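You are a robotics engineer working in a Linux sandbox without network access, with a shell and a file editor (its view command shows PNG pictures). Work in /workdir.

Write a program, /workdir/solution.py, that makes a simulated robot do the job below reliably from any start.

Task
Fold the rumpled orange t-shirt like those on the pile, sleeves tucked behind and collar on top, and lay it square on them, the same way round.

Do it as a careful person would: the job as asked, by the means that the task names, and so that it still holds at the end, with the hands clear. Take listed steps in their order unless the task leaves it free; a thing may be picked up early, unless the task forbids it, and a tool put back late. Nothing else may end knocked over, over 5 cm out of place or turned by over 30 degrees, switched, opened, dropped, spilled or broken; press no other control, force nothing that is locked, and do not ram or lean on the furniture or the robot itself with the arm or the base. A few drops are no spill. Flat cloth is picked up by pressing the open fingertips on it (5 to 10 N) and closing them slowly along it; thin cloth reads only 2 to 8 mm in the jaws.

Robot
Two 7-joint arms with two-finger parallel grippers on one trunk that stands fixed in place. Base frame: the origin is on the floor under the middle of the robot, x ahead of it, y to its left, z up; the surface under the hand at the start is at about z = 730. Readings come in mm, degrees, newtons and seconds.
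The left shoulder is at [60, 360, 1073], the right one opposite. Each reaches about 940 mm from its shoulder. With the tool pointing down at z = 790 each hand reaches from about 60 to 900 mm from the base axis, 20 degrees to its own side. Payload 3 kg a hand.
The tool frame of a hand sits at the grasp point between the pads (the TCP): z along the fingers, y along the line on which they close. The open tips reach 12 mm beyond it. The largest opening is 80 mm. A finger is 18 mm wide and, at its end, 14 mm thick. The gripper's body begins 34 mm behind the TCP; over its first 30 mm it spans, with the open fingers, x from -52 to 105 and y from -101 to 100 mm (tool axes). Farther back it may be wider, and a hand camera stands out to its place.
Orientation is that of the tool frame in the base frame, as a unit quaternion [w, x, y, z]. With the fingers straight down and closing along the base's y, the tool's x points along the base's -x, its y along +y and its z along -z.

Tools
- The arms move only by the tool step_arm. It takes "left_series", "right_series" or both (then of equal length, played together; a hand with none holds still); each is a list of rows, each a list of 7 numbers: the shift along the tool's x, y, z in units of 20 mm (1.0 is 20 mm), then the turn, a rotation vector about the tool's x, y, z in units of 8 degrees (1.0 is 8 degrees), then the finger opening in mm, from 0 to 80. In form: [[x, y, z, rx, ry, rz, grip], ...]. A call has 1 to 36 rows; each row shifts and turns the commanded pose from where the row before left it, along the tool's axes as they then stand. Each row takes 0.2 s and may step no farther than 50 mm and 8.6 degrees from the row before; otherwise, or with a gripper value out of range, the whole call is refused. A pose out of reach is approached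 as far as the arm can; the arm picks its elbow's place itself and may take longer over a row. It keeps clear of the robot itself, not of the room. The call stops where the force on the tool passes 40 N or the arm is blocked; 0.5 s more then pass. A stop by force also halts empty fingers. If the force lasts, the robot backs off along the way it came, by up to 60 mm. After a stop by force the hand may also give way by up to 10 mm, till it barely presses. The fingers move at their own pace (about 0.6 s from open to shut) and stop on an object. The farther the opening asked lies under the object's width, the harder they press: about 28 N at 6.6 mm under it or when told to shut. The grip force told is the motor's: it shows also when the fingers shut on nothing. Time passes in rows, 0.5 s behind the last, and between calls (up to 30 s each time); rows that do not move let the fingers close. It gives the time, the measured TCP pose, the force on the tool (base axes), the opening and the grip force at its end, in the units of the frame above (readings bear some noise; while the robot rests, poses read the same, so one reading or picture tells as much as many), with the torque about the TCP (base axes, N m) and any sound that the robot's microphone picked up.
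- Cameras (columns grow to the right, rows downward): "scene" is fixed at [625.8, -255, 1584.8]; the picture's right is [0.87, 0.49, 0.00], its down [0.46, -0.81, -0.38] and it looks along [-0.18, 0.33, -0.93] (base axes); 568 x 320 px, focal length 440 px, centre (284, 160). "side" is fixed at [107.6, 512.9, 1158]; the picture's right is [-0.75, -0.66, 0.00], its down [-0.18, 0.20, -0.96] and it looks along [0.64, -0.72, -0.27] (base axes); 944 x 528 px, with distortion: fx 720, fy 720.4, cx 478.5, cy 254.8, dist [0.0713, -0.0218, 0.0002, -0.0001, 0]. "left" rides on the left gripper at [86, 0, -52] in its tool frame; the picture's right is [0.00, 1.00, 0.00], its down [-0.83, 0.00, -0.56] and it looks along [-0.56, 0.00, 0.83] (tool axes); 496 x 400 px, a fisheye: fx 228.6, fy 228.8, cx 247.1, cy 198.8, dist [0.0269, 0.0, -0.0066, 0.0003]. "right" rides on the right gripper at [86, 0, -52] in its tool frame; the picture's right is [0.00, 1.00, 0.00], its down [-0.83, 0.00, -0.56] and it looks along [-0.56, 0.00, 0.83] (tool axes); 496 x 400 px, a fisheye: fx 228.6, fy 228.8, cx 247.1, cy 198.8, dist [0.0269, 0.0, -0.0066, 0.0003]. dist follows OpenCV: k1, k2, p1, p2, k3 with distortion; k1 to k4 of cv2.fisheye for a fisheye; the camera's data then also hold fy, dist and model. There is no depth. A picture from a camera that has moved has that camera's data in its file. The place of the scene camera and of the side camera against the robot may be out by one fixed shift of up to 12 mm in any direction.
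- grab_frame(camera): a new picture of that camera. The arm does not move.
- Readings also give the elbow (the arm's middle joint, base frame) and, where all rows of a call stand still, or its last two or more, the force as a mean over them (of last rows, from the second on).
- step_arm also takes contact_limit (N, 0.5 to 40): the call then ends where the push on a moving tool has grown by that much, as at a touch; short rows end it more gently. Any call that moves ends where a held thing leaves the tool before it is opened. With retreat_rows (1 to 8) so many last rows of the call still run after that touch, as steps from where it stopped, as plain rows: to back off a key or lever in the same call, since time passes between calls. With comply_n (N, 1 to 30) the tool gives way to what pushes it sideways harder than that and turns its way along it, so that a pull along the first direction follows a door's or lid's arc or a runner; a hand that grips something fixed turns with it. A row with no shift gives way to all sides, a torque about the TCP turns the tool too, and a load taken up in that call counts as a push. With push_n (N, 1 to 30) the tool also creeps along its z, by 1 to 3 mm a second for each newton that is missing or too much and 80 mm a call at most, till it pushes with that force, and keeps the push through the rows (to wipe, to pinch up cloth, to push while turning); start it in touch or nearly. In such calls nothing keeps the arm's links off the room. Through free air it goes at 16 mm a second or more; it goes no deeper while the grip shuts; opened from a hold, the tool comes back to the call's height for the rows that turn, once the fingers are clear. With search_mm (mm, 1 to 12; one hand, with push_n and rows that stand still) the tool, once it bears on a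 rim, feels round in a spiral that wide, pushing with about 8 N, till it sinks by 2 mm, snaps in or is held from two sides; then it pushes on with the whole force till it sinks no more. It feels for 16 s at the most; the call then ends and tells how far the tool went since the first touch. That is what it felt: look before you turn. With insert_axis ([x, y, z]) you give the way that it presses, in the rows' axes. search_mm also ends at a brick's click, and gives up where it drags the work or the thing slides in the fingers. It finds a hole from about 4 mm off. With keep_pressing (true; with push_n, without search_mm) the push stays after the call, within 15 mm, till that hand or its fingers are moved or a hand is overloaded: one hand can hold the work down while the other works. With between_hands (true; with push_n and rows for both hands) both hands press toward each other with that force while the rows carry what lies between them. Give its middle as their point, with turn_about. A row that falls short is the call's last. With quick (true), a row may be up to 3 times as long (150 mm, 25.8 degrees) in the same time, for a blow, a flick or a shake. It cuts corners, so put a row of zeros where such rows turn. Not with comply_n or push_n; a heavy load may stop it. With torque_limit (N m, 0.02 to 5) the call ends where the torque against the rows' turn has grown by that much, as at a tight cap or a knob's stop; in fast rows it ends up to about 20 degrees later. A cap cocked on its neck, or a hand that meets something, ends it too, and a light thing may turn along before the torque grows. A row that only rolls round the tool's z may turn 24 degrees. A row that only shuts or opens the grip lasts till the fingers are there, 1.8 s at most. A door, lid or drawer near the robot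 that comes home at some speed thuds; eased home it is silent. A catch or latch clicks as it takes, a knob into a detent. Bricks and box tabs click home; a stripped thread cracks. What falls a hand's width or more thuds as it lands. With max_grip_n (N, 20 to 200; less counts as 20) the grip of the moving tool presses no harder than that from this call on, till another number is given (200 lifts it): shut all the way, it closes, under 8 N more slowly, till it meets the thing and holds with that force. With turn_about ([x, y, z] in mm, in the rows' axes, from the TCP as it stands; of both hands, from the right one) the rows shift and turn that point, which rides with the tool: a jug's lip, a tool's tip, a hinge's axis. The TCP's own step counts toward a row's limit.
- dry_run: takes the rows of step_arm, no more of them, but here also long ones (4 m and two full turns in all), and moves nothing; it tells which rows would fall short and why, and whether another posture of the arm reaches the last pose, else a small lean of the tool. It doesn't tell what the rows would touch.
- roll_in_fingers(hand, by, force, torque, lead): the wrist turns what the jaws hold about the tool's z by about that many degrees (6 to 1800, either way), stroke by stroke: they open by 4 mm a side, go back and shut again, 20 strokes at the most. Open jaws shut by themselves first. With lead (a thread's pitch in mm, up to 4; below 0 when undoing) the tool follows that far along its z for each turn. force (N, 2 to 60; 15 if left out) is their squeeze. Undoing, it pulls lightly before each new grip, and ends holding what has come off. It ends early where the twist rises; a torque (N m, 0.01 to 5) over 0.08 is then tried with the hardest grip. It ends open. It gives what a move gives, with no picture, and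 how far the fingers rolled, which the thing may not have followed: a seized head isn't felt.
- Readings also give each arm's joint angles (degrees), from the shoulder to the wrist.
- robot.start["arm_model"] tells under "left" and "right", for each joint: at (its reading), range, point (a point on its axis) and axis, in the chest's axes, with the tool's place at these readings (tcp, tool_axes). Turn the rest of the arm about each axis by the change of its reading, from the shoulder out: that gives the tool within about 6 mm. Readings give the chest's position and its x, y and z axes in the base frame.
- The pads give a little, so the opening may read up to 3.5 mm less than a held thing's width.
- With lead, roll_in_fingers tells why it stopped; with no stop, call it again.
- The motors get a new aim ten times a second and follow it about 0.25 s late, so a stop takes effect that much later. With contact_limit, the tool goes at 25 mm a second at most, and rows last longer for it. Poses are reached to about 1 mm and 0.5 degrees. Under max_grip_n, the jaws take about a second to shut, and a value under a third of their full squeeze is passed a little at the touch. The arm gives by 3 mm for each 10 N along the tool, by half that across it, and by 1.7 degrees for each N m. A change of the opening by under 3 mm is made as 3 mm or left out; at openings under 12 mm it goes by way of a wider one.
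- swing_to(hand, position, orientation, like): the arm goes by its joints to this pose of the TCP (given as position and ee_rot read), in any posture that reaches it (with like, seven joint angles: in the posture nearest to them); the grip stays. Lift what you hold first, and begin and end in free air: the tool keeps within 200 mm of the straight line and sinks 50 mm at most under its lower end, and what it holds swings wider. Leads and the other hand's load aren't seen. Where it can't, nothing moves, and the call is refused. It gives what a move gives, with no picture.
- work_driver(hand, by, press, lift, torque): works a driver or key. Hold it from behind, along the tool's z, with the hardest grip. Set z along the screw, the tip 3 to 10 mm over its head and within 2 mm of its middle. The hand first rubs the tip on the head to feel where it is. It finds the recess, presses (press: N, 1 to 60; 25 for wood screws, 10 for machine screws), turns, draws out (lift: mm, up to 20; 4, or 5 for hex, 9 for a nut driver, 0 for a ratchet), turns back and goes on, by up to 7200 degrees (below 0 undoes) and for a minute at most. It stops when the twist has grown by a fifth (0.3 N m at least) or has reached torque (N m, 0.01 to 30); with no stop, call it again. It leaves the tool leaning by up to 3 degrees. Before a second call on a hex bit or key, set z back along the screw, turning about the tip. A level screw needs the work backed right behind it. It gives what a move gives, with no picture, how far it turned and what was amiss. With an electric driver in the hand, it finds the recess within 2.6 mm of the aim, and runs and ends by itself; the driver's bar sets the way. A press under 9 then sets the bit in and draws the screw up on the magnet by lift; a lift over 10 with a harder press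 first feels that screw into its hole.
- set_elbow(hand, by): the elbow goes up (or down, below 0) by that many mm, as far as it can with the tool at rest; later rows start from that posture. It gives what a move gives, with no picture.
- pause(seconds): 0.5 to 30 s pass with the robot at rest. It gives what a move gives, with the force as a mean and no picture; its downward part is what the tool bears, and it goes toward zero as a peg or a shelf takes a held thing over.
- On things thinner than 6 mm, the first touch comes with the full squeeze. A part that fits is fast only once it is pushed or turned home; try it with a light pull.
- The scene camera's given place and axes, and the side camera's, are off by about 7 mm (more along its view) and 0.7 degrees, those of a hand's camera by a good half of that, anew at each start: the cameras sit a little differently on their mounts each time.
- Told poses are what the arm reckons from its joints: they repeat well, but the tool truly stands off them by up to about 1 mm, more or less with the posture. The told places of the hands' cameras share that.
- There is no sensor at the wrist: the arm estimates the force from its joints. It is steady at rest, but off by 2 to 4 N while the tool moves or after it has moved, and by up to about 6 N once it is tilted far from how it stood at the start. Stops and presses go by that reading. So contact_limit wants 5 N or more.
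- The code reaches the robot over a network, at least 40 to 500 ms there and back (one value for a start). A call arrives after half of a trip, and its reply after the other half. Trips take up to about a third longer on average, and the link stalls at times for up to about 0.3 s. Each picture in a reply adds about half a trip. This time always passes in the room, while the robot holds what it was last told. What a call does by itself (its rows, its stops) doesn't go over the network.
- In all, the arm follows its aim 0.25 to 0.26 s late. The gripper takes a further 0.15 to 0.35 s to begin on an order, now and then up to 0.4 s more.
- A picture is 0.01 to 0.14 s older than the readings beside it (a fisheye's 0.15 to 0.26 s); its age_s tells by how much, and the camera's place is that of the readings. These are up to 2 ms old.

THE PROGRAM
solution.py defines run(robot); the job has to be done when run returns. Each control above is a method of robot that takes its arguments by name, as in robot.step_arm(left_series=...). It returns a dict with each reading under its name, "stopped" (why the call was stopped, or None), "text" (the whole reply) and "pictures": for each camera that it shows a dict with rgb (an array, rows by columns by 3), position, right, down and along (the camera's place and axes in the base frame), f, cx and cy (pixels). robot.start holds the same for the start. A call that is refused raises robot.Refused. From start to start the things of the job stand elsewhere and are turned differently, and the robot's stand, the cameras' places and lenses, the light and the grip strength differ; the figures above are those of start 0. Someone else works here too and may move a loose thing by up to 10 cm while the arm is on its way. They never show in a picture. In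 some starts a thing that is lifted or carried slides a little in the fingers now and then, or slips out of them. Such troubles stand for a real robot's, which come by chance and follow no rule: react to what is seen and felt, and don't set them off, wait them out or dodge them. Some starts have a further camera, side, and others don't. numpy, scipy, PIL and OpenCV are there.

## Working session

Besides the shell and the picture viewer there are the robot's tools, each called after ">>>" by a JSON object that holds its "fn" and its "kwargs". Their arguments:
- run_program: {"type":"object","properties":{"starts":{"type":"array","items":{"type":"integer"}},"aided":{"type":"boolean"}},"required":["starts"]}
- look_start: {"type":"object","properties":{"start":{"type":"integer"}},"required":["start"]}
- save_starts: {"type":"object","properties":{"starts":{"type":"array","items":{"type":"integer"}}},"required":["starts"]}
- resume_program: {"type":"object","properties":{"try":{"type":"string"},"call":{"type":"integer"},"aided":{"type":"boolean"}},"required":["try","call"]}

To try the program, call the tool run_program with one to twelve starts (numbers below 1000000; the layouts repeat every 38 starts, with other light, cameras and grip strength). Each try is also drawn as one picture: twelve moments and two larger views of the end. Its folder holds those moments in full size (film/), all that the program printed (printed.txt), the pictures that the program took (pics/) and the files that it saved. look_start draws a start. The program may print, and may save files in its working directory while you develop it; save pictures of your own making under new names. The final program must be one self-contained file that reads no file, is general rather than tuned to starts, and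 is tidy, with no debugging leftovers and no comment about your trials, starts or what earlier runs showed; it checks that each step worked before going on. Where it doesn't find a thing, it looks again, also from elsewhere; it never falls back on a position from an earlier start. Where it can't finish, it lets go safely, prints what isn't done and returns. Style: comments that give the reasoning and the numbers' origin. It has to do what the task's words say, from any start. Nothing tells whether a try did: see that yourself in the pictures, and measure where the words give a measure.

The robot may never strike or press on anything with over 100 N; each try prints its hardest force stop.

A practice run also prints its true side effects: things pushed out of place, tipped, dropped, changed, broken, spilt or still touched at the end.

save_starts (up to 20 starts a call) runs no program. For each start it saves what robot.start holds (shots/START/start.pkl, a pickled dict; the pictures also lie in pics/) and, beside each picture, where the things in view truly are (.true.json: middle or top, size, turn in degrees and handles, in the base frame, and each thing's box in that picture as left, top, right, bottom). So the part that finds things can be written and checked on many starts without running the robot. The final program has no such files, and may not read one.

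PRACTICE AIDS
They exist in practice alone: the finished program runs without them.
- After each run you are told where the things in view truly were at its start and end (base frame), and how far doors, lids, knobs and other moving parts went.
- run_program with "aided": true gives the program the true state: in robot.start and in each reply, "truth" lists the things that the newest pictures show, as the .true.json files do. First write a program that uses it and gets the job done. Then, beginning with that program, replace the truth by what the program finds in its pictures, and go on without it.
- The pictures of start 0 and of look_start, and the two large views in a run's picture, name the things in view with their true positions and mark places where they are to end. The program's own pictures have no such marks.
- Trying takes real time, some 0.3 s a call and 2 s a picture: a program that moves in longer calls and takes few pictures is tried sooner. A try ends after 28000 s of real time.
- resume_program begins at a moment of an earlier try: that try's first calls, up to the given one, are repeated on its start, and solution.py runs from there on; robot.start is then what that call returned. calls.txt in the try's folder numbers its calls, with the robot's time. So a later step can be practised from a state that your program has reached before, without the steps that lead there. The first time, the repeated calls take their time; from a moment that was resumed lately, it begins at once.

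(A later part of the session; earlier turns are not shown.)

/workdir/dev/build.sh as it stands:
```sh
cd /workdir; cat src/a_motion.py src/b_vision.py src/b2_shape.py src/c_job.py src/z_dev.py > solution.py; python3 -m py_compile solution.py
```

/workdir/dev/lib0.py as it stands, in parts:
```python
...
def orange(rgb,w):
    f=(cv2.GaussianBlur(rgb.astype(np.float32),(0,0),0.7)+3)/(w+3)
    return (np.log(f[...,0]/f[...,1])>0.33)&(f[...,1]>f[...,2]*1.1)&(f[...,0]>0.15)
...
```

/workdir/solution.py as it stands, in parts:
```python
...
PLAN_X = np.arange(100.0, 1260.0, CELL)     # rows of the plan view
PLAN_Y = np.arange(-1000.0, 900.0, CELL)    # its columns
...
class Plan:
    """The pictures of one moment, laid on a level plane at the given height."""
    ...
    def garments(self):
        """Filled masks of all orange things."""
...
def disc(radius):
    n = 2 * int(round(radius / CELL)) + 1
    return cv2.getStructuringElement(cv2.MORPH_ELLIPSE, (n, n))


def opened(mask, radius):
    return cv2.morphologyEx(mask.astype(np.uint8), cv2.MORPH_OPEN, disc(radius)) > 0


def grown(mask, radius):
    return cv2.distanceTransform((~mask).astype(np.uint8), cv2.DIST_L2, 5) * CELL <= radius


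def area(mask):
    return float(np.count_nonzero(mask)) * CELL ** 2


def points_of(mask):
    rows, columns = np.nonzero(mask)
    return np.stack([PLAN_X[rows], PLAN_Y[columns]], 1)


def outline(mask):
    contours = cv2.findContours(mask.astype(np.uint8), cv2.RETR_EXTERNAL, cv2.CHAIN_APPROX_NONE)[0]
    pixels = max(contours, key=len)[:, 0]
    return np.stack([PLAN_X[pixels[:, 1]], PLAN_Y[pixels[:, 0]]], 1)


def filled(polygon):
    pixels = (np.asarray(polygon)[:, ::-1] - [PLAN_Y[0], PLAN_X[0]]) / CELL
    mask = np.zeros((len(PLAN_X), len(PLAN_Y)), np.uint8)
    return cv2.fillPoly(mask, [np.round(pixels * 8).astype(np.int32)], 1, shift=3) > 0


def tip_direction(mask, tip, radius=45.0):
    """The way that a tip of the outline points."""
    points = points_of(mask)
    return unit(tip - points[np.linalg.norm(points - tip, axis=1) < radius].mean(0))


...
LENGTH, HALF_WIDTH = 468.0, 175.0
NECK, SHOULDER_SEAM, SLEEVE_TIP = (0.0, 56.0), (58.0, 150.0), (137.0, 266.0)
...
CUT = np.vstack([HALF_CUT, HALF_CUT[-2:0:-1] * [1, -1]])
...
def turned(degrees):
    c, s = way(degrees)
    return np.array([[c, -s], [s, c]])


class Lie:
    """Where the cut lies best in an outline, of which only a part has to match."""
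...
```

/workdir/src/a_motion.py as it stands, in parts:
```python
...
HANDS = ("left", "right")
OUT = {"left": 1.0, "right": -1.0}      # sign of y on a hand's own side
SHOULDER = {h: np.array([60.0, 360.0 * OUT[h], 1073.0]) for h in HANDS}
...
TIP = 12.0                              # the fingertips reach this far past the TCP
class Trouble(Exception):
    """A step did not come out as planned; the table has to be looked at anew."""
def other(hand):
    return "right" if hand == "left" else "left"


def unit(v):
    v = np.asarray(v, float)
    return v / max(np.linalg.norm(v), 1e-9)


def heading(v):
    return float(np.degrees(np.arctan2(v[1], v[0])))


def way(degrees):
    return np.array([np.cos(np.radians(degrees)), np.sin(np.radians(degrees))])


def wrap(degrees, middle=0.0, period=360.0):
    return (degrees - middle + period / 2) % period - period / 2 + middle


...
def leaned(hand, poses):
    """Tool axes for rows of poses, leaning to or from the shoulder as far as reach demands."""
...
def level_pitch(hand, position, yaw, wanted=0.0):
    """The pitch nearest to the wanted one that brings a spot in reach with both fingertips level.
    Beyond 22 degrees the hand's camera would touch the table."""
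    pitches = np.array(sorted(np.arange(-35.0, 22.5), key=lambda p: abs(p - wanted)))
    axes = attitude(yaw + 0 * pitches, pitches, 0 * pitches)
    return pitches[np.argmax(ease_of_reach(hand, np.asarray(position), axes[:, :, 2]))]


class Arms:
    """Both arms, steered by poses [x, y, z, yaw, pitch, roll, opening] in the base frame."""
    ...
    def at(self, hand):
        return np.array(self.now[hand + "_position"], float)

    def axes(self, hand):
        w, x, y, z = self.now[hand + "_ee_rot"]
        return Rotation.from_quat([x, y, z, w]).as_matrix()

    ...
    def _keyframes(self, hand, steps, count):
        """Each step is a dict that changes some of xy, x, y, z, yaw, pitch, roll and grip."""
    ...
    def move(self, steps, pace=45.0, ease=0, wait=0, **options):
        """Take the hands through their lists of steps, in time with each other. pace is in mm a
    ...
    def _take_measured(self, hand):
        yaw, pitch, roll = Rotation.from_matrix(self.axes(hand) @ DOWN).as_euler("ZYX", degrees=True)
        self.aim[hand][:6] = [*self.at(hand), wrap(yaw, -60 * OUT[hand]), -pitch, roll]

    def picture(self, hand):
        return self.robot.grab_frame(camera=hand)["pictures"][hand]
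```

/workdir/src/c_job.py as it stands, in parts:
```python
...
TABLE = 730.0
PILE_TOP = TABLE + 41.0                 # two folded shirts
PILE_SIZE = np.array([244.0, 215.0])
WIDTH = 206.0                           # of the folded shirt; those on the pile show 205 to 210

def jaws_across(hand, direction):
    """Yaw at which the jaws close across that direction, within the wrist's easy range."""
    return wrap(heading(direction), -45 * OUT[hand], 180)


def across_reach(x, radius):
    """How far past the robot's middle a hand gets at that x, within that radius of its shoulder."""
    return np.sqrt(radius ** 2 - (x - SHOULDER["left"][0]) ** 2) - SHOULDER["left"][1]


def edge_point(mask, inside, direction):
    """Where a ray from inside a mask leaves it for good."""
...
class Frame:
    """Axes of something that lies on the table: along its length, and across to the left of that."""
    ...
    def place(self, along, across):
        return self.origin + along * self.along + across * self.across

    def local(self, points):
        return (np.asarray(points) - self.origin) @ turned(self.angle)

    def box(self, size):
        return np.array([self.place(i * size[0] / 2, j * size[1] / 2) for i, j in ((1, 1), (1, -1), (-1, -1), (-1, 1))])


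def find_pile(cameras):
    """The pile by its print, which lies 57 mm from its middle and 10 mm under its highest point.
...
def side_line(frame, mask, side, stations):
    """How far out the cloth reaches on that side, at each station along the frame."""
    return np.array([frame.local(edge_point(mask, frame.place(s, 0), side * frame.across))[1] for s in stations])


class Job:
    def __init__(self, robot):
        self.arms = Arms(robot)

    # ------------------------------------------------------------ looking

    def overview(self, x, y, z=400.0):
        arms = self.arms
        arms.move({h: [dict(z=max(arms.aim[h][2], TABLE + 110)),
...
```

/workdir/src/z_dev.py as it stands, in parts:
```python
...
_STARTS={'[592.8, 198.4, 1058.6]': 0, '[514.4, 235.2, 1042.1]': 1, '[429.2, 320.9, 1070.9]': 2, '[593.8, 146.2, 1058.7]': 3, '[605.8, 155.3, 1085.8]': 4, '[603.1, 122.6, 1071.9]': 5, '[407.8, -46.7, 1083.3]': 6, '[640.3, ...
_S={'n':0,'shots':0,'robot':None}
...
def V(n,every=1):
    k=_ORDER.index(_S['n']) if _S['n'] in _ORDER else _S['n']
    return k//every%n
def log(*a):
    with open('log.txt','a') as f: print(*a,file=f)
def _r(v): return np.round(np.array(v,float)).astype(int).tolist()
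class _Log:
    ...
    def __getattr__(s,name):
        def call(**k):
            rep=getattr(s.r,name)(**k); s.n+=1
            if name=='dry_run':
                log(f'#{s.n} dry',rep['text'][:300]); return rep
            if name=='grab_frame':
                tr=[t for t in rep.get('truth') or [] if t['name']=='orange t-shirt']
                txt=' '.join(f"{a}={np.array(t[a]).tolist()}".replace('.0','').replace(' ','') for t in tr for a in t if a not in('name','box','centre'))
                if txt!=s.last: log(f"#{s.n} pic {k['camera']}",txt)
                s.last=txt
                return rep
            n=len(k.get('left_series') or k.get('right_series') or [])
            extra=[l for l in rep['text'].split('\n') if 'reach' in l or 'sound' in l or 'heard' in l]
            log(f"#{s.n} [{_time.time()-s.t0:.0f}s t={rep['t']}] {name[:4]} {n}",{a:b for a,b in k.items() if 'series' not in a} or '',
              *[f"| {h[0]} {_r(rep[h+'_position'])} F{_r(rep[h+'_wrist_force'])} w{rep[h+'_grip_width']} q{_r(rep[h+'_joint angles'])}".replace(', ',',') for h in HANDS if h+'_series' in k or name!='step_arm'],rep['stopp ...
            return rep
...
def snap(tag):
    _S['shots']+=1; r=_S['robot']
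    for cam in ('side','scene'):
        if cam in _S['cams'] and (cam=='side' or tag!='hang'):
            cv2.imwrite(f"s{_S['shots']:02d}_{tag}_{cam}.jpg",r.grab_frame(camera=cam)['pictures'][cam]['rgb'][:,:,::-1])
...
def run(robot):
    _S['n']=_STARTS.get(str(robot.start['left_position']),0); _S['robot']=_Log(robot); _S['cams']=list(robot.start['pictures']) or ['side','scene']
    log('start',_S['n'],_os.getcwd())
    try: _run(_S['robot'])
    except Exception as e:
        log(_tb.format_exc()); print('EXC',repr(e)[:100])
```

View /workdir/view/a.jpg

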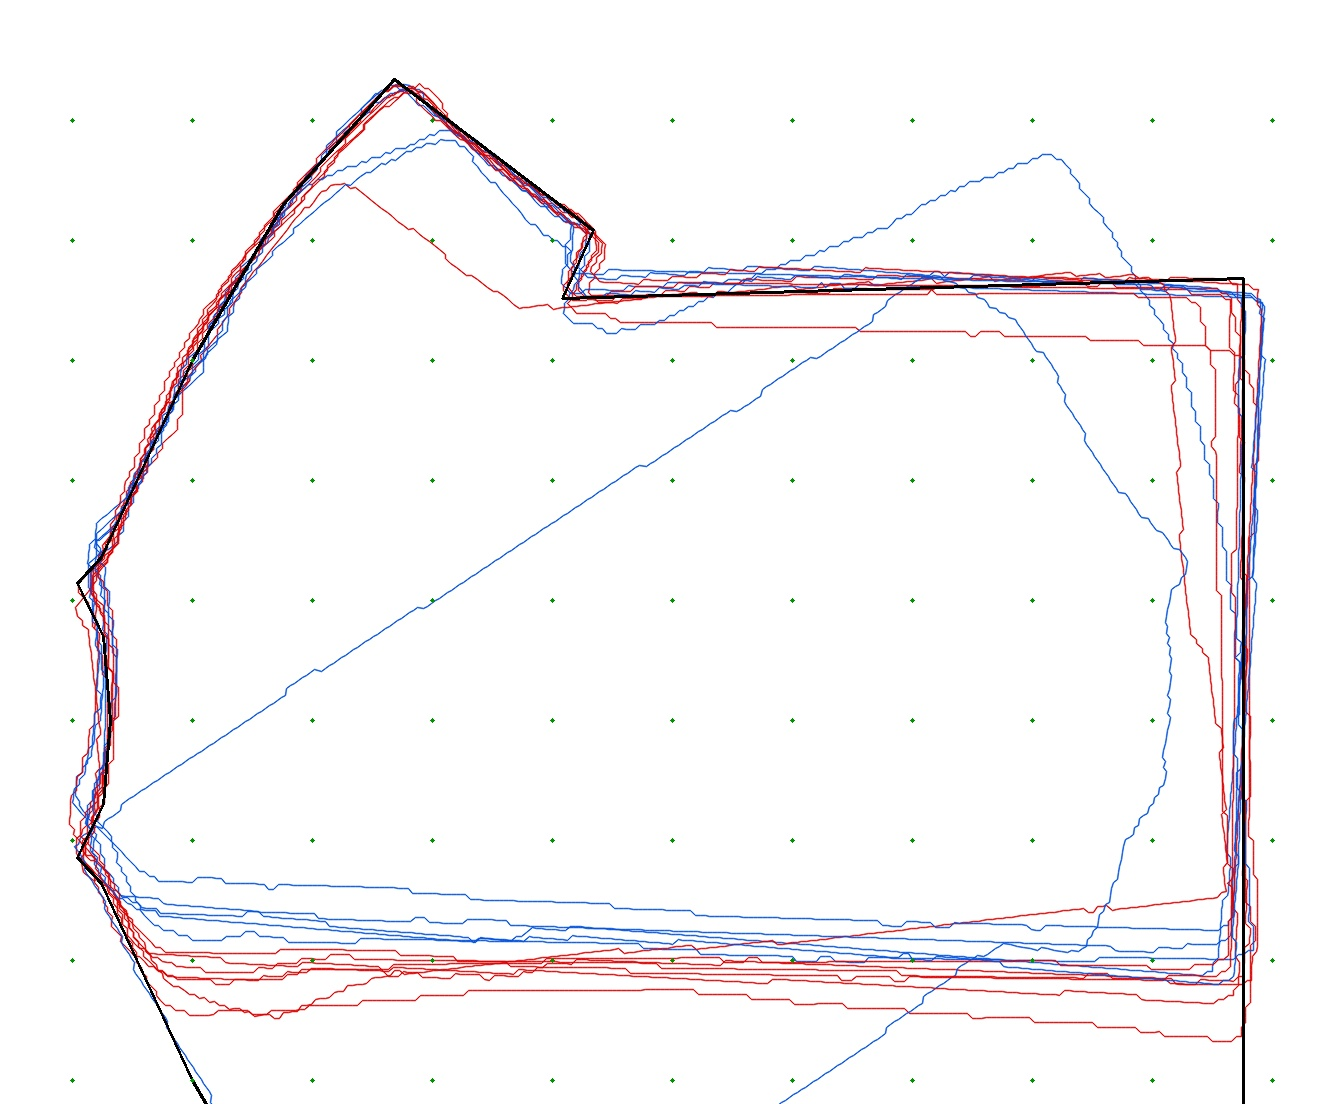

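```bash
cd /workdir && python3 - <<'E'
s=open('src/a_motion.py').read()
s=s.replace('''    def picture(self, hand):''','''    def swing(self, hand, pose):
        """Go by the joints to a pose in free air, into the posture with the elbow turned out: it keeps
        the forearms apart, and the wrist from lining up with the forearm close to the trunk."""
        inward = -OUT[hand] * heading(pose[:2] - SHOULDER[hand][:2])
        like = [inward - 100, 40, 110, 130, -38, 78, inward + OUT[hand] * pose[3] + 35]
        if V(2): like = [inward, -15, 0, 125, 0, 70, inward + OUT[hand] * pose[3]]
        x, y, z, w = Rotation.from_matrix(leaned(hand, pose[None])[0]).as_quat().tolist()
        try:
            self.now = self.robot.swing_to(hand=hand, position=pose[:3].tolist(), orientation=[w, x, y, z],
                                           like=[float(a) for a in like])
        except self.robot.Refused as refusal:
            log('swing refused', refusal)
            return
        self.aim[hand][:6] = pose[:6]
        if np.linalg.norm(self.at(hand) - pose[:3]) > 12 or self.now["stopped"]:
            self._take_measured(hand)

    def travel(self, goals, clear=TABLE + 200.0, tidy=False):
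        """Take empty hands up and over to poses in free air. An arm that has wound itself up goes
        by its joints instead; with tidy, so does one whose elbow has strayed."""
        poses = {h: self._keyframes(h, [goals[h]], 1)[-1] for h in goals}
        try:
            self.move({h: [dict(z=max(self.aim[h][2], clear)), goals[h]] for h in goals})
        except Trouble:
            if "force" in str(self.now["stopped"]):
                raise
        for h in goals:
            angles = self.now[h + "_joint angles"]
            strayed = not (angles[1] > 10 and 60 < angles[2] < 150)
            if V(2): strayed = abs(angles[2]) > 35
            if np.linalg.norm(self.at(h) - poses[h][:3]) > 12 or (tidy and strayed):
                self.swing(h, poses[h])
        if any(np.linalg.norm(self.at(h) - poses[h][:3]) > 12 for h in goals):
            self.move({h: [goals[h]] for h in goals})

    def picture(self, hand):''')
open('src/a_motion.py','w').write(s)

s=open('src/c_job.py').read()
head=s[:s.index('class Job:')]
head=head.replace('WIDTH = 206.0 ','WIDTH = 208.0 ')
body='''def radius(hand, points):
    """Level distance from a hand's shoulder. Upright at the table, a hand works from 290 to 790 mm."""
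    return np.linalg.norm(np.asarray(points) - SHOULDER[hand][:2], axis=-1)


class Job:
    def __init__(self, robot):
        self.arms = Arms(robot)
        self.home = None                # where the pile belongs, while it stands elsewhere

    # ------------------------------------------------------------ looking

    def overview(self, x, y, z=400.0):
        self.arms.travel({h: dict(x=x, y=y + 200 * OUT[h], z=TABLE + z, yaw=-90 * OUT[h], pitch=-5, roll=0, grip=80)
                          for h in HANDS}, TABLE + 150, tidy=True)
        return [self.arms.picture(h) for h in HANDS]

    def survey(self):
        arms, T = self.arms, TABLE
        arms.move({h: [dict(x=480, y=-70 + 260 * OUT[h], z=T + 490, yaw=0, pitch=-5, roll=0, grip=80)] for h in HANDS})
        ahead = [arms.picture(h) for h in HANDS]
        inward = self.overview(500, 0, 470)
        plan = Plan(inward, T)
        band = (PLAN_Y > -250) & (PLAN_Y < 250)
        rises = np.mean((plan.light[6:] > 1.07 * plan.light[:-6])[:, band] & (plan.seen[:-6] & ~plan.orange[:-6] & ~plan.orange[6:])[:, band], 1)
        rows = np.nonzero((rises > 0.55) & (PLAN_X[3:-3] < 600))[0]
        self.near = PLAN_X[3 + rows[-1]] - 17
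        self.pile = find_pile(ahead[1:]) or find_pile(inward[1:]) or find_pile(ahead[:1])
        if self.pile is None:
            raise Trouble("the pile does not show")
        pile_left = self.pile.box(PILE_SIZE)[:, 1].max()
        plan = Plan(ahead + inward, T + 65)
        wicker = opened(cv2.morphologyEx(((plan.yellow > 0.18) & (plan.red > 0.08)).astype(np.uint8), cv2.MORPH_CLOSE, disc(8)), 20)
        wicker &= (PLAN_X[:, None] > self.near + 400) & (PLAN_X[:, None] < self.near + 680) & (PLAN_Y > pile_left + 380) & ~grown(np.any(plan.garments(), 0), 30)
        self.basket = points_of(wicker)[:, 1].min() if area(wicker) > 5000 else 600.0
        self.settle()
        log('near', self.near, 'pile', self.pile.origin.round(), round(self.pile.angle, 1), 'left', round(pile_left), 'basket', self.basket, 'yc', round(self.yc), 'xn', self.xn)
        dbg('survey', plan, masks=[wicker], polys=[self.pile.box(PILE_SIZE)])
        return ahead + inward

    def settle(self):
        for self.xn in (max(self.near + 30, 280), self.near + 48):
            hem = np.arange(-400.0, 200.0)
            easy = (radius('right', np.column_stack([0 * hem + self.xn + 25, hem])) > 305) & (radius('left', np.column_stack([0 * hem + self.xn + 195, hem])) < 760)
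            self.yc = max(self.pile.box(PILE_SIZE)[:, 1].max() + 32 + LENGTH / 2, hem[np.argmax(easy)] + LENGTH / 2 - 22)
            if self.basket > self.yc + 235 or self.xn < self.near + 50:
                break

    def shirt_in(self, cameras, height=4.0):
        corners = self.pile.box(PILE_SIZE + 8)
        plan = Plan(cameras, TABLE + height, np.vstack([np.column_stack([corners, [z] * 4]) for z in (TABLE, PILE_TOP - 6)]))
        things = plan.garments()
        if not things:
            raise Trouble("the shirt does not show")
        return plan, opened(max(things, key=area), 5)

    def look(self, tag):
        plan, shirt = self.shirt_in(self.overview(max(self.xn + 130, 440), self.yc))
        lie = Lie(shirt)
        lie.face_up = area(shirt & plan.cream) > 2500
        log(tag, 'score', round(lie.score), 'angle', round(lie.angle, 1), lie.origin.round(), 'up', lie.face_up)
        dbg(tag, plan, polys=[CUT @ turned(lie.angle).T + lie.origin])
        return lie

    def over_pile(self, spot):
        """A picture from straight above: at this pitch the camera is 63 mm behind the fingers."""
        self.arms.travel({'right': dict(xy=np.clip(spot + [0, -20], [400, -900], [800, 0]), z=TABLE + 340, yaw=90, pitch=-20, roll=0, grip=80)})
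        return self.arms.picture('right')

    def locate_pile(self, spot):
        for shift in ((0, 0), (-60, -90), (60, 90)):
            picture = self.over_pile(spot + shift)
            pile = find_pile([picture])
            if pile is not None:
                log('pile', pile.origin.round(), round(pile.angle, 1))
                self.pile = pile
                return picture
        raise Trouble("the pile does not show")

    def stack_outline(self, picture, spot):
        plan = Plan([picture], PILE_TOP)
        stacks = [m for m in plan.garments() if np.linalg.norm(points_of(m).mean(0) - spot) < 150]
        if not stacks:
            raise Trouble("the pile does not show")
        middle, size, angle = cv2.minAreaRect(points_of(max(stacks, key=area)).astype(np.float32))
        return Frame(middle, wrap(angle, self.pile.angle, 90))

    # ------------------------------------------------------------ handling

    def pinch(self, spots, opening=44.0, surface=TABLE + 3.0, pitch=0.0, approach=True):
        """Press the open fingertips on the cloth and close them. spots: place and yaw for each hand."""
        arms = self.arms
        z = surface + TIP
        pitch = {h: level_pitch(h, [*p, z], yaw, pitch[h] if isinstance(pitch, dict) else pitch) for h, (p, yaw) in spots.items()}
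        down = {h: dict(xy=p, yaw=yaw, pitch=pitch[h], roll=0, grip=opening) for h, (p, yaw) in spots.items()}
        arms.move({h: [dict(down[h], z=z + 130)] * approach + [dict(down[h], z=z + 14)] for h in spots}, ease=1)
        for attempt in range(2):
            low = {h: z + 1 + (opening / 2 + 7) * abs(arms.axes(h)[2, 1]) + 9 * abs(arms.axes(h)[2, 0]) for h in spots}
            arms.move({h: [dict(xy=spots[h][0], z=low[h], grip=opening)] for h in spots}, pace=6)
            if self.squeeze(spots):
                return
            arms.move({h: [dict(z=z + 14, grip=opening)] for h in spots})
        raise Trouble("a pinch caught nothing")

    def squeeze(self, hands):
        arms = self.arms
        try:
            arms.rows({h: [dict(), dict(), dict(grip=0), dict()] for h in hands}, push_n=7.0)
        except Trouble as trouble:
            log('pinch trouble', trouble)
        log('pinched', {h: arms.opening(h) for h in hands})
        return min(arms.opening(h) for h in hands) > 1.2 and not arms.now['stopped']

    def pinch_end(self, frame, places, opening, surface):
        """Pinch both corners at one end of the strip, the left hand the far one. The hands are only
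        170 mm apart, so they lean apart, and come in from their own sides."""
        arms = self.arms
        spots = {h: (places[h], frame.angle - 90 * OUT[h]) for h in HANDS}
        pitch = {h: level_pitch(h, [*p, surface + TIP], yaw, 14) for h, (p, yaw) in spots.items()}
        pitch = {h: level_pitch(h, [*p, surface + TIP], yaw, 28 - pitch[other(h)]) for h, (p, yaw) in spots.items()}
        log('pitch', pitch)
        arms.move({h: [dict(xy=p + [0, 130 * OUT[h]], z=TABLE + 220, yaw=yaw, pitch=pitch[h], roll=12, grip=opening),
                       dict(xy=p, z=TABLE + 100)] for h, (p, yaw) in spots.items()})
        self.pinch(spots, opening, surface, pitch, approach=False)

    def release(self, hands, opening=36.0):
        self.arms.move({h: [dict(grip=opening)] for h in hands})

    def draw_out(self, tip, direction, middle):
        """The left hand lifts the shirt by a tip and lays its lowest end out on the table."""
        arms, T = self.arms, TABLE
        arms.move({'right': [dict(x=450, y=-450, z=1150, yaw=90)]})
        self.pinch({'left': (tip - 20 * direction, jaws_across('left', direction))})
        xw, ya = max(self.near + 180, 450), max(self.pile.box(PILE_SIZE)[:, 1].max() + 70, -150)
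        arms.move({'left': [dict(xy=(tip + middle) / 2, z=T + 250, pitch=0), dict(x=xw, y=ya, z=T + 600, yaw=0)]}, ease=2, wait=2)
        for yaw, enough in ((0, 390), (-170, 385), (-40, 372), (20, 350)):
            arms.move({'left': [dict(y=ya + 20, z=T + 560, yaw=yaw), dict(y=ya + 190, z=T + 495), dict(y=ya + 480, z=T + 290)],
                       'right': [dict(), dict(), dict(x=xw, y=ya + 60, z=T + 330, yaw=90, pitch=-15)]}, ease=2)
            plan, shirt = self.shirt_in([arms.picture('right')])
            rim = outline(shirt)
            rim = rim[rim[:, 1] < arms.at('left')[1] - 150]
            tail = rim[np.argmax(np.linalg.norm(rim - arms.at('left')[:2], axis=1))]
            reach = np.linalg.norm(tail - arms.at('left')[:2])
            log('tail', tail, round(reach))
            dbg('tail', plan, [tail], masks=[shirt])
            if reach > enough:
                return tail, tip_direction(shirt, tail), min(reach, 408)
            arms.move({'right': [dict(x=450, y=-450, z=1150), dict()], 'left': [dict(y=ya + 350, z=T + 450), dict(y=ya, z=T + 600)]}, ease=2, wait=2)
        raise Trouble("the lowest corner keeps curling under")

    def open_up(self, cameras):
        arms, T = self.arms, TABLE
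        plan, heap = self.shirt_in(cameras, 8)
        rim = outline(heap)
        middle = points_of(heap).mean(0)
        tip = rim[np.argmax((rim - middle)[:, 1] + 0.5 * np.linalg.norm(rim - middle, axis=1))]
        dbg('heap', plan, [tip], masks=[heap])
        tail, d, reach = self.draw_out(tip, tip_direction(heap, tip), middle)
        self.pinch({'right': (tail - 22 * d, wrap(heading(d) + 90, 0, 180))})
        yc, xn = self.yc, self.xn
        yd, half = yc + 20, (reach + 92) / 2
        x0 = min(xn + 380, 890, self.near + 580)
        arms.move({'left': [dict(z=T + 400), dict(x=x0, y=yd + half, yaw=-90)],
                   'right': [dict(z=T + 200, pitch=0), dict(x=x0, y=yd - half, z=T + 400, yaw=0)]}, ease=2, wait=2)
        arms.move({h: [dict(x=x0 - 110, z=T + 335), dict(x=xn + 10, z=T + 70)] for h in HANDS}, ease=2)
        arms.move({'left': [dict(y=yd + half - 15, z=T + 35)], 'right': [dict(z=T + 50)]})
        self.release(['left'], 50)
        arms.travel({'left': dict(x=max(xn + 170, 450), y=yd + 90, z=T + 400, pitch=-10, grip=80)}, T + 150, tidy=True)
        plan, shirt = self.shirt_in([arms.picture('left')], 6)
        lie = Lie(shirt)
        side = 1 if lie.place(*SLEEVE_TIP)[0] > lie.place(SLEEVE_TIP[0], -SLEEVE_TIP[1])[0] else -1
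        shoulder = lie.place(52, 120 * side)
        log('diagonal', round(lie.score), round(lie.angle), shoulder.round(), 'print', area(shirt & plan.cream))
        dbg('diag', plan, [shoulder], polys=[CUT @ turned(lie.angle).T + lie.origin])
        if lie.score < 380:
            raise Trouble("the collar does not show")
        self.pinch({'left': (shoulder, wrap(lie.angle, -90, 180))})
        self.hang_and_lay(reach, 52, right=dict(pitch=30), rise=25)

    def hang_and_lay(self, span, top, right={}, rise=0.0, tilt=0.0):
        arms, T, xn = self.arms, TABLE, self.xn
        drop = 395.0
        y = {'left': self.yc + LENGTH / 2 - top, 'right': self.yc + LENGTH / 2 - top - span}
        x0 = {h: min(xn + 465, self.near + 575, 60 + np.sqrt(890 ** 2 - (y[h] - SHOULDER[h][1]) ** 2)) for h in HANDS}
        dz = {'left': 0.0, 'right': rise}
        more = {'left': {}, 'right': right}
        arms.move({h: [dict(z=T + 130), dict(x=x0[h] - 130, y=y[h], z=T + drop + 20 + dz[h], **{**dict(yaw=-90 * OUT[h], pitch=0), **more[h]}), dict(x=x0[h])] for h in HANDS}, ease=2, wait=3)
        arms.move({h: [dict(x=x0[h] - 10, z=T + drop + dz[h]), dict(x=xn + 45, z=T + 50 + dz[h] / 2, pitch=more[h].get('pitch', 0) / 2),
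                       dict(x=xn + 8 - dz[h] / 2, z=T + 28, roll=np.clip((radius(h, [xn, y[h]]) - 310) / 5, 0, tilt) * OUT[h], pitch=0)] for h in HANDS}, ease=2)
        self.release(HANDS)

    def turn_over(self, lie):
        side = 1 if lie.place(0, 100)[0] > lie.place(0, -100)[0] else -1
        along, out = way(lie.angle), way(lie.angle + 90 * side)
        t = WIDTH / 2 + 21
        top = edge_point(lie.mask, lie.place(150, t * side), -along)
        rim = outline(lie.mask)
        corner = rim[np.argmax(rim @ unit(along + 0.8 * out))]
        hem = edge_point(lie.mask, corner - (HALF_WIDTH - 3 - t) * out - 100 * along, along)
        log('turn_over top', lie.local(top).round(), 'corner', lie.local(corner).round(), 'hem', lie.local(hem).round())
        top, hem = top + 16 * along, hem - 16 * along
        self.pinch({h: (p, wrap(lie.angle, -90 * OUT[h], 180)) for h, p in zip(HANDS, (top, hem))}, opening=36)
        self.hang_and_lay(np.linalg.norm(hem - top) + 4, lie.local(top)[0], tilt=20.0)

    def far_flap(self, lie):
        arms, T = self.arms, TABLE
        frame = Frame(lie.origin, lie.angle)            # along runs to the hem, across away from the robot
        stations = np.arange(70.0, 451.0, 38.0)
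        near = side_line(frame, lie.mask, -1, stations)
        slope, offset = np.polyfit(stations, near, 1)
        log('near edge', near.round().tolist())
        frame = Frame(frame.place(0, offset + WIDTH / 2), frame.angle + np.degrees(slope))
        rim = outline(lie.mask)
        corner = rim[np.argmax(rim @ unit(frame.along + 0.8 * frame.across))]
        tip = rim[np.argmax(rim @ frame.across)]
        log('corner', frame.local(corner).round(), 'tip', frame.local(tip).round())
        opening = 36.0
        spot = {'left': tip - 24 * frame.across, 'right': corner - 20 * frame.across - 16 * frame.along}
        # The material point that ends in the jaws' middle: the sleeve is pinched along the shirt, the hem across it.
        held = {'left': frame.local(spot['left']), 'right': frame.local(spot['right'])}
        self.pinch({'left': (spot['left'], frame.angle + 90), 'right': (spot['right'], frame.angle + 180)}, opening, pitch={'left': 18, 'right': 0})
        steps = {}
        for h, loop, height in zip(HANDS, (22.0, 29.0), (26.0, 30.0)):
            s, start = held[h]
            goal = WIDTH - start + loop
            middle, r = (start + goal) / 2, (start - goal) / 2
            steps[h] = [dict(xy=frame.place(s, middle + r * np.cos(a)), z=T + 16 + (height - 16) * a / np.pi + (0.7 * r + 5) * np.sin(a),
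                             **(dict(roll=-np.clip((radius(h, spot[h]) - 430) / 5, 0, 20) * a / np.pi) if h == 'right' else dict(pitch=arms.aim[h][4] * (1 - a / np.pi / 2))))
                        for a in np.linspace(0, np.pi, 9)[1:]]
        arms.move(steps, pace=30, ease=1)
        snap('flap')
        self.release(HANDS, 30)
        arms.move({h: [dict(xy=arms.aim[h][:2] - 30 * frame.across, z=arms.aim[h][2] + 6)] for h in HANDS}, pace=15)
        return frame

    def half_fold(self, frame):
        arms, T = self.arms, TABLE
        plan, strip = self.shirt_in(self.overview(max(self.xn + 110, 440), self.yc), 10)
        stations = np.array([60.0, 100.0, 150.0, 230.0, 320.0, 390.0, 450.0])
        near, far = (side_line(frame, strip, side, stations) for side in (-1, 1))
        slope, offset = np.polyfit(stations, (near + far) / 2, 1)
        log('strip', near.round().tolist(), far.round().tolist(), 'widths', (far - near).round().tolist())
        frame = Frame(frame.place(0, offset), frame.angle + np.degrees(slope))
        frame = Frame(frame.place(np.percentile(frame.local(points_of(strip))[:, 0], 0.1), 0), frame.angle)
        dbg('strip', plan, [frame.origin], masks=[strip])
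        opening, aside = 36.0, max(np.mean((far - near)[-2:]) / 2 - 19, 82)
        t = {'left': aside, 'right': -aside}
        hem = {h: frame.local(edge_point(strip, frame.place(300, t[h]), frame.along))[0] for h in HANDS}
        log('hem', hem)
        self.pinch_end(frame, {h: frame.place(hem[h] - 28 + opening / 2, t[h]) for h in HANDS}, opening, T + 5)
        x, y = frame.place(40, t['right'])
        pull = max(y - across_reach(x, 815) - opening / 2, 5)
        arms.move({h: [dict(z=T + 30), dict(xy=arms.aim[h][:2] + pull * frame.along, z=T + 30 + min(pull / 3, 32))] for h in HANDS}, pace=20)
        frame = Frame(frame.place(pull + opening / 2 - 4, 0), frame.angle)
        log('pulled', round(pull))
        steps = {}
        for h in HANDS:
            start, goal = frame.local(arms.aim[h][:2])[0], (36, 50)[V(2, 6)]
            middle, r = (start + goal) / 2, (start - goal) / 2
            steps[h] = [dict(xy=frame.place(middle + r * np.cos(a), t[h]), z=T + 24 + 18 * a / np.pi + 0.85 * r * np.sin(a), roll=min(12, 18 * a))
                        for a in np.linspace(0, np.pi, 9)[1:]]
        arms.move(steps, pace=30, ease=1)
        self.release(HANDS, 30)
        arms.move({h: [dict(xy=arms.aim[h][:2] - 22 * frame.along, z=arms.aim[h][2] + 8)] for h in HANDS}, pace=15)
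        arms.move({h: [dict(z=T + 110), dict(y=arms.aim[h][1] + (100 if h == 'left' else -200), z=T + 200)] for h in HANDS})
        return frame

    # ------------------------------------------------------------ the pile

    def shove(self, side, distance, tilt=0.0):
        """Slide the pile with both open fingertips, from the side that lies that many degrees round
        from its collar; -41 is the far right corner, which goes between the fingers."""
        arms, pile = self.arms, self.pile
        outward = way(pile.angle + side)
        touch = pile.origin + outward * ({0: 131, 180: 131, -41: 131}.get(side, 116) + TIP * np.sin(np.radians(tilt)))
        hand = 'left' if side == 180 and not tilt else 'right'
        yaw = wrap(heading(outward if tilt else -outward), -60 * OUT[hand])
        z = TABLE + (20 if tilt else 16)
        log('shove', side, round(distance), hand, touch.round())
        arms.travel({hand: dict(xy=touch + 30 * outward, z=TABLE + 200, yaw=yaw, pitch=-tilt, roll=0, grip=80)})
        arms.move({hand: [dict(z=z)]}, pace=30, ease=2)
        arms.move({hand: [dict(xy=touch - distance * outward)]}, pace=12, ease=1)
        arms.move({hand: [dict(xy=touch - (distance - 25) * outward), dict(z=TABLE + 200)]})
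        if hand == 'left':
            arms.travel({hand: dict(x=450, y=400, z=TABLE + 350)})
        return pile.origin - distance * outward

    def bring_pile(self, fold_y):
        """Slide the pile as little as is needed for both hands to reach over it."""
        pile = self.pile
        for leg in range(4):
            plans = []
            for hook in np.arange(0.0, 300.0, 10.0):
                for side in (0, -90, 180):
                    for push in np.arange(0.0, 250.0, 10.0):
                        middle = Frame(pile.origin - hook * way(pile.angle - 41), pile.angle)
                        goal = Frame(middle.origin - push * way(pile.angle + side), pile.angle)
                        slack = 15.0 if hook + push else 0.0
                        missing = [radius('left', goal.place(150, 85)) - 870, 295 - radius('right', goal.place(-105, -85)),
                                   goal.box(PILE_SIZE)[:, 1].max() + 50 - fold_y, self.near + 100 - goal.origin[0],
                                   radius('right', middle.origin + 160 * way(pile.angle + side)) - 800 if push else -99]
                        plans.append((hook + push + 70 * (int(hook > 0) + int(push > 0)) + 20 * np.sum(np.maximum(np.add(missing, slack), 0)), hook, side, push))
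            cost, hook, side, push = min(plans)
            log('bring', round(cost), hook, side, push)
            if hook + push == 0:
                return
            self.home = self.home or pile
            self.locate_pile(self.shove(-41, hook) if hook else self.shove(side, push))
            pile = self.pile

    def return_pile(self, picture):
        if self.home is None:
            return
        seen = self.stack_outline(picture, self.pile.origin)
        bias, twist = self.pile.origin - seen.origin, self.pile.angle - seen.angle
        for leg in range(5):
            along, across = self.pile.local(self.home.origin)
            log('return', round(along), round(across), round(self.pile.angle - self.home.angle, 1))
            if np.hypot(along, across) < 22:
                self.home = None
                return
            if abs(across) > 15:
                spot = self.shove(90 if across < 0 else -90, abs(across), 42)
            else:
                spot = self.shove(180 if along > 0 else 0, abs(along), 42)
            seen = self.stack_outline(self.over_pile(spot), spot)
            self.pile = Frame(seen.origin + bias, seen.angle + twist)

    def carry(self, frame):
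        arms, T = self.arms, TABLE
        plan, bundle = self.shirt_in(self.overview(max(self.xn + 110, 440), frame.place(130, 0)[1], 350), 18)
        log('bundle', np.percentile(frame.local(points_of(bundle)), [0.3, 99.7], axis=0).round().tolist())
        dbg('bundle', plan, masks=[bundle])
        arms.travel({'left': dict(x=450, y=480, z=T + 380)})
        self.locate_pile(self.pile.origin)
        self.bring_pile(points_of(bundle)[:, 1].min())
        pile = self.pile
        plan, bundle = self.shirt_in(self.overview(max(self.xn + 110, 440), frame.place(170, 0)[1], 350), 18)
        points = frame.local(points_of(bundle))
        length = np.percentile(points[:, 0], 99.5)
        sides = np.percentile(points[points[:, 0] > length - 70, 1], [1, 99])
        half = max(np.ptp(sides) / 2 - 20, 82)
        bite, opening = (28, 38)[V(2, 2)], 56
        ends = {h: edge_point(bundle, frame.place(100, sides.mean() + half * OUT[h]), frame.along) for h in HANDS}
        self.pinch_end(frame, {h: ends[h] - (bite - opening / 2) * frame.along for h in HANDS}, opening, T + 8)
        Z = PILE_TOP
        start = (arms.aim['left'][:2] + arms.aim['right'][:2]) / 2

        def both(middle, z, angle, roll=0.0):
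            return {h: dict(xy=middle + half * OUT[h] * way(angle + 90), z=z, yaw=angle - 90 * OUT[h], roll=roll * OUT[h]) for h in HANDS}

        def follow(stops, **options):
            arms.move({h: [stop[h] for stop in stops] for h in HANDS}, **options)

        lift = [both(start - back * frame.along, T + z, frame.angle) for back, z in ((10, 70), (70, 190), (110, 260), (120, 310))]
        first = (135, 155)[V(2, 4)]
        high, over = start - 120 * frame.along, pile.place(first, 0)
        turn = [both(high + k * (over - high), Z + 270, frame.angle + k * wrap(pile.angle - frame.angle)) for k in np.linspace(0, 1, 7)[1:]]
        follow(lift + turn, pace=30, ease=2, wait=4)
        snap('carry')
        tilt = (0, 15, 30)[V(3)]
        follow([both(pile.place(s, 0), Z + z, pile.angle, tilt * k) for s, z, k in ((first - 6, 250, 0), (-60, 65, 0.7), (-100, 28, 1))], pace=22, ease=1)
        snap('placed')
        self.release(HANDS, 44)
        follow([both(pile.place(-125, 0), Z + 60, pile.angle, tilt), both(pile.place(-135, 0), Z + 130, pile.angle, tilt / 2)], pace=25)
        arms.move({h: [dict(y=arms.aim[h][1] + 120 * OUT[h], z=T + 260, roll=0)] for h in HANDS})
        arms.travel({'left': dict(x=450, y=420, z=T + 380, yaw=-90, pitch=0)})
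        picture = self.over_pile(pile.origin)
        dbg('end', Plan([picture], T + 62), polys=[pile.box(PILE_SIZE)])
        snap('end')
        return picture


def run(robot):
    job = Job(robot)
    job.open_up(job.survey())
    lie = job.look('laid')
    for _ in range(3):
        if lie.score < 380:
            raise Trouble("not open")
        was_up = lie.face_up
        job.turn_over(lie)
        lie = job.look('turned')
        if was_up:
            break
    job.return_pile(job.carry(job.half_fold(job.far_flap(lie))))
'''
open('src/c_job.py','w').write(head+body)
z=open('src/z_dev.py').read()
z=z.replace("""{a:b for a,b in k.items() if 'series' not in a} or ''""","""{a:b for a,b in k.items() if a in('hand','push_n','contact_limit')} or ''""")
z=z.replace("""if h+'_series' in k or name!='step_arm'],rep['stopped'] or ''""","""if h+'_series' in k or k.get('hand')==h],rep['stopped'] or ''""")
z=z.replace("""                if txt!=s.last: log(""","""                txt+=' '+' '.join(f"P{_r(t['centre'][:2])}{round(t['yaw']+90)}".replace(' ','') for t in rep.get('truth') or [] if 'folded' in t['name'])
                if txt!=s.last: log(""")
open('src/z_dev.py','w').write(z)
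E
cat > dev/x_rehearse.py <<'E'

# rehearsal: real robot, scripted cloth
import inspect as _in
def _shirt_in(self,cams,height=0):
    class P: cream=np.zeros((len(PLAN_X),len(PLAN_Y)),bool)
    plan=P(); self.k+=1; k=self.k; T=lambda ang,o:CUT@turned(ang).T+o
    X=PLAN_X[:,None]; Y=PLAN_Y[None]
    if k==1: return plan,self.heap
    if k==2: l=self.arms.at('left')[:2]; return plan,filled([l,l+[100,-300],l+[0,-400],l+[-100,-300]])
    if k==3: return plan,filled(T(-136,[self.xn+228,self.yc+175]))&(X>self.xn-20)
    m=filled(T(-90,[self.xn+(125 if k<5 else 110),self.yc+244]))&(X>self.xn+6)
    if k==5: plan.cream=m
    if k>=7: m&=X<self.xn+216
    if k>=8:
        fr=[f for f in _in.stack() if f.function=='carry'][0].frame.f_locals['frame']
        m=filled(Frame(fr.place(122,0),fr.angle).box([244,210]))
    return plan,m
_move=Arms.move
def _safe_move(self,steps,*a,**k):
    try: _move(self,steps,*a,**k)
    except Trouble as t:
        who=[f.function for f in _in.stack()[1:4]]
        if who[0]=='travel' and 'force' not in str(t): log('TRAVELSHORT',who); raise
        log('FAIL',who,t)
        if 'force' in str(t): _move(self,{h:[dict(z=self.aim[h][2]+100)] for h in steps})
def run(robot):
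    global dbg,snap
    _S['n']=_STARTS.get(str(robot.start['left_position']),0); _S['robot']=_Log(robot); _S['cams']=[]
    dbg=lambda *a,**k:None; snap=dbg
    try:
        job=Job(_S['robot']); cams=job.survey(); arms=job.arms
        plan,heap=job.shirt_in(cams,8); job.heap=heap; job.k=0
        mid=points_of(heap).mean(0)
        job.pinch({'left':(mid,-90)},70,TABLE+20)
        arms.move({'left':[dict(z=TABLE+520),dict(x=max(job.near-120,150),y=850),dict(grip=80)]},wait=3)
        job.overview(500,0,470)
        Job.shirt_in=_shirt_in; Arms.move=_safe_move
        Job.squeeze=lambda s,h:True
        Arms.picture0=Arms.picture
        Arms.picture=lambda s,h:Arms.picture0(s,h) if _in.stack()[1].function=='over_pile' else None
        job.open_up(cams); lie=job.look('laid')
        for i in range(2): job.turn_over(lie); lie=job.look('turned')
        job.return_pile(job.carry(job.half_fold(job.far_flap(lie))))
    except Exception as e:
        log(_tb.format_exc()); print('EXC',repr(e)[:100])
E
sh dev/build.sh; cat dev/x_rehearse.py >> solution.py; python3 -m py_compile solution.py
```

```text
(no output)
```

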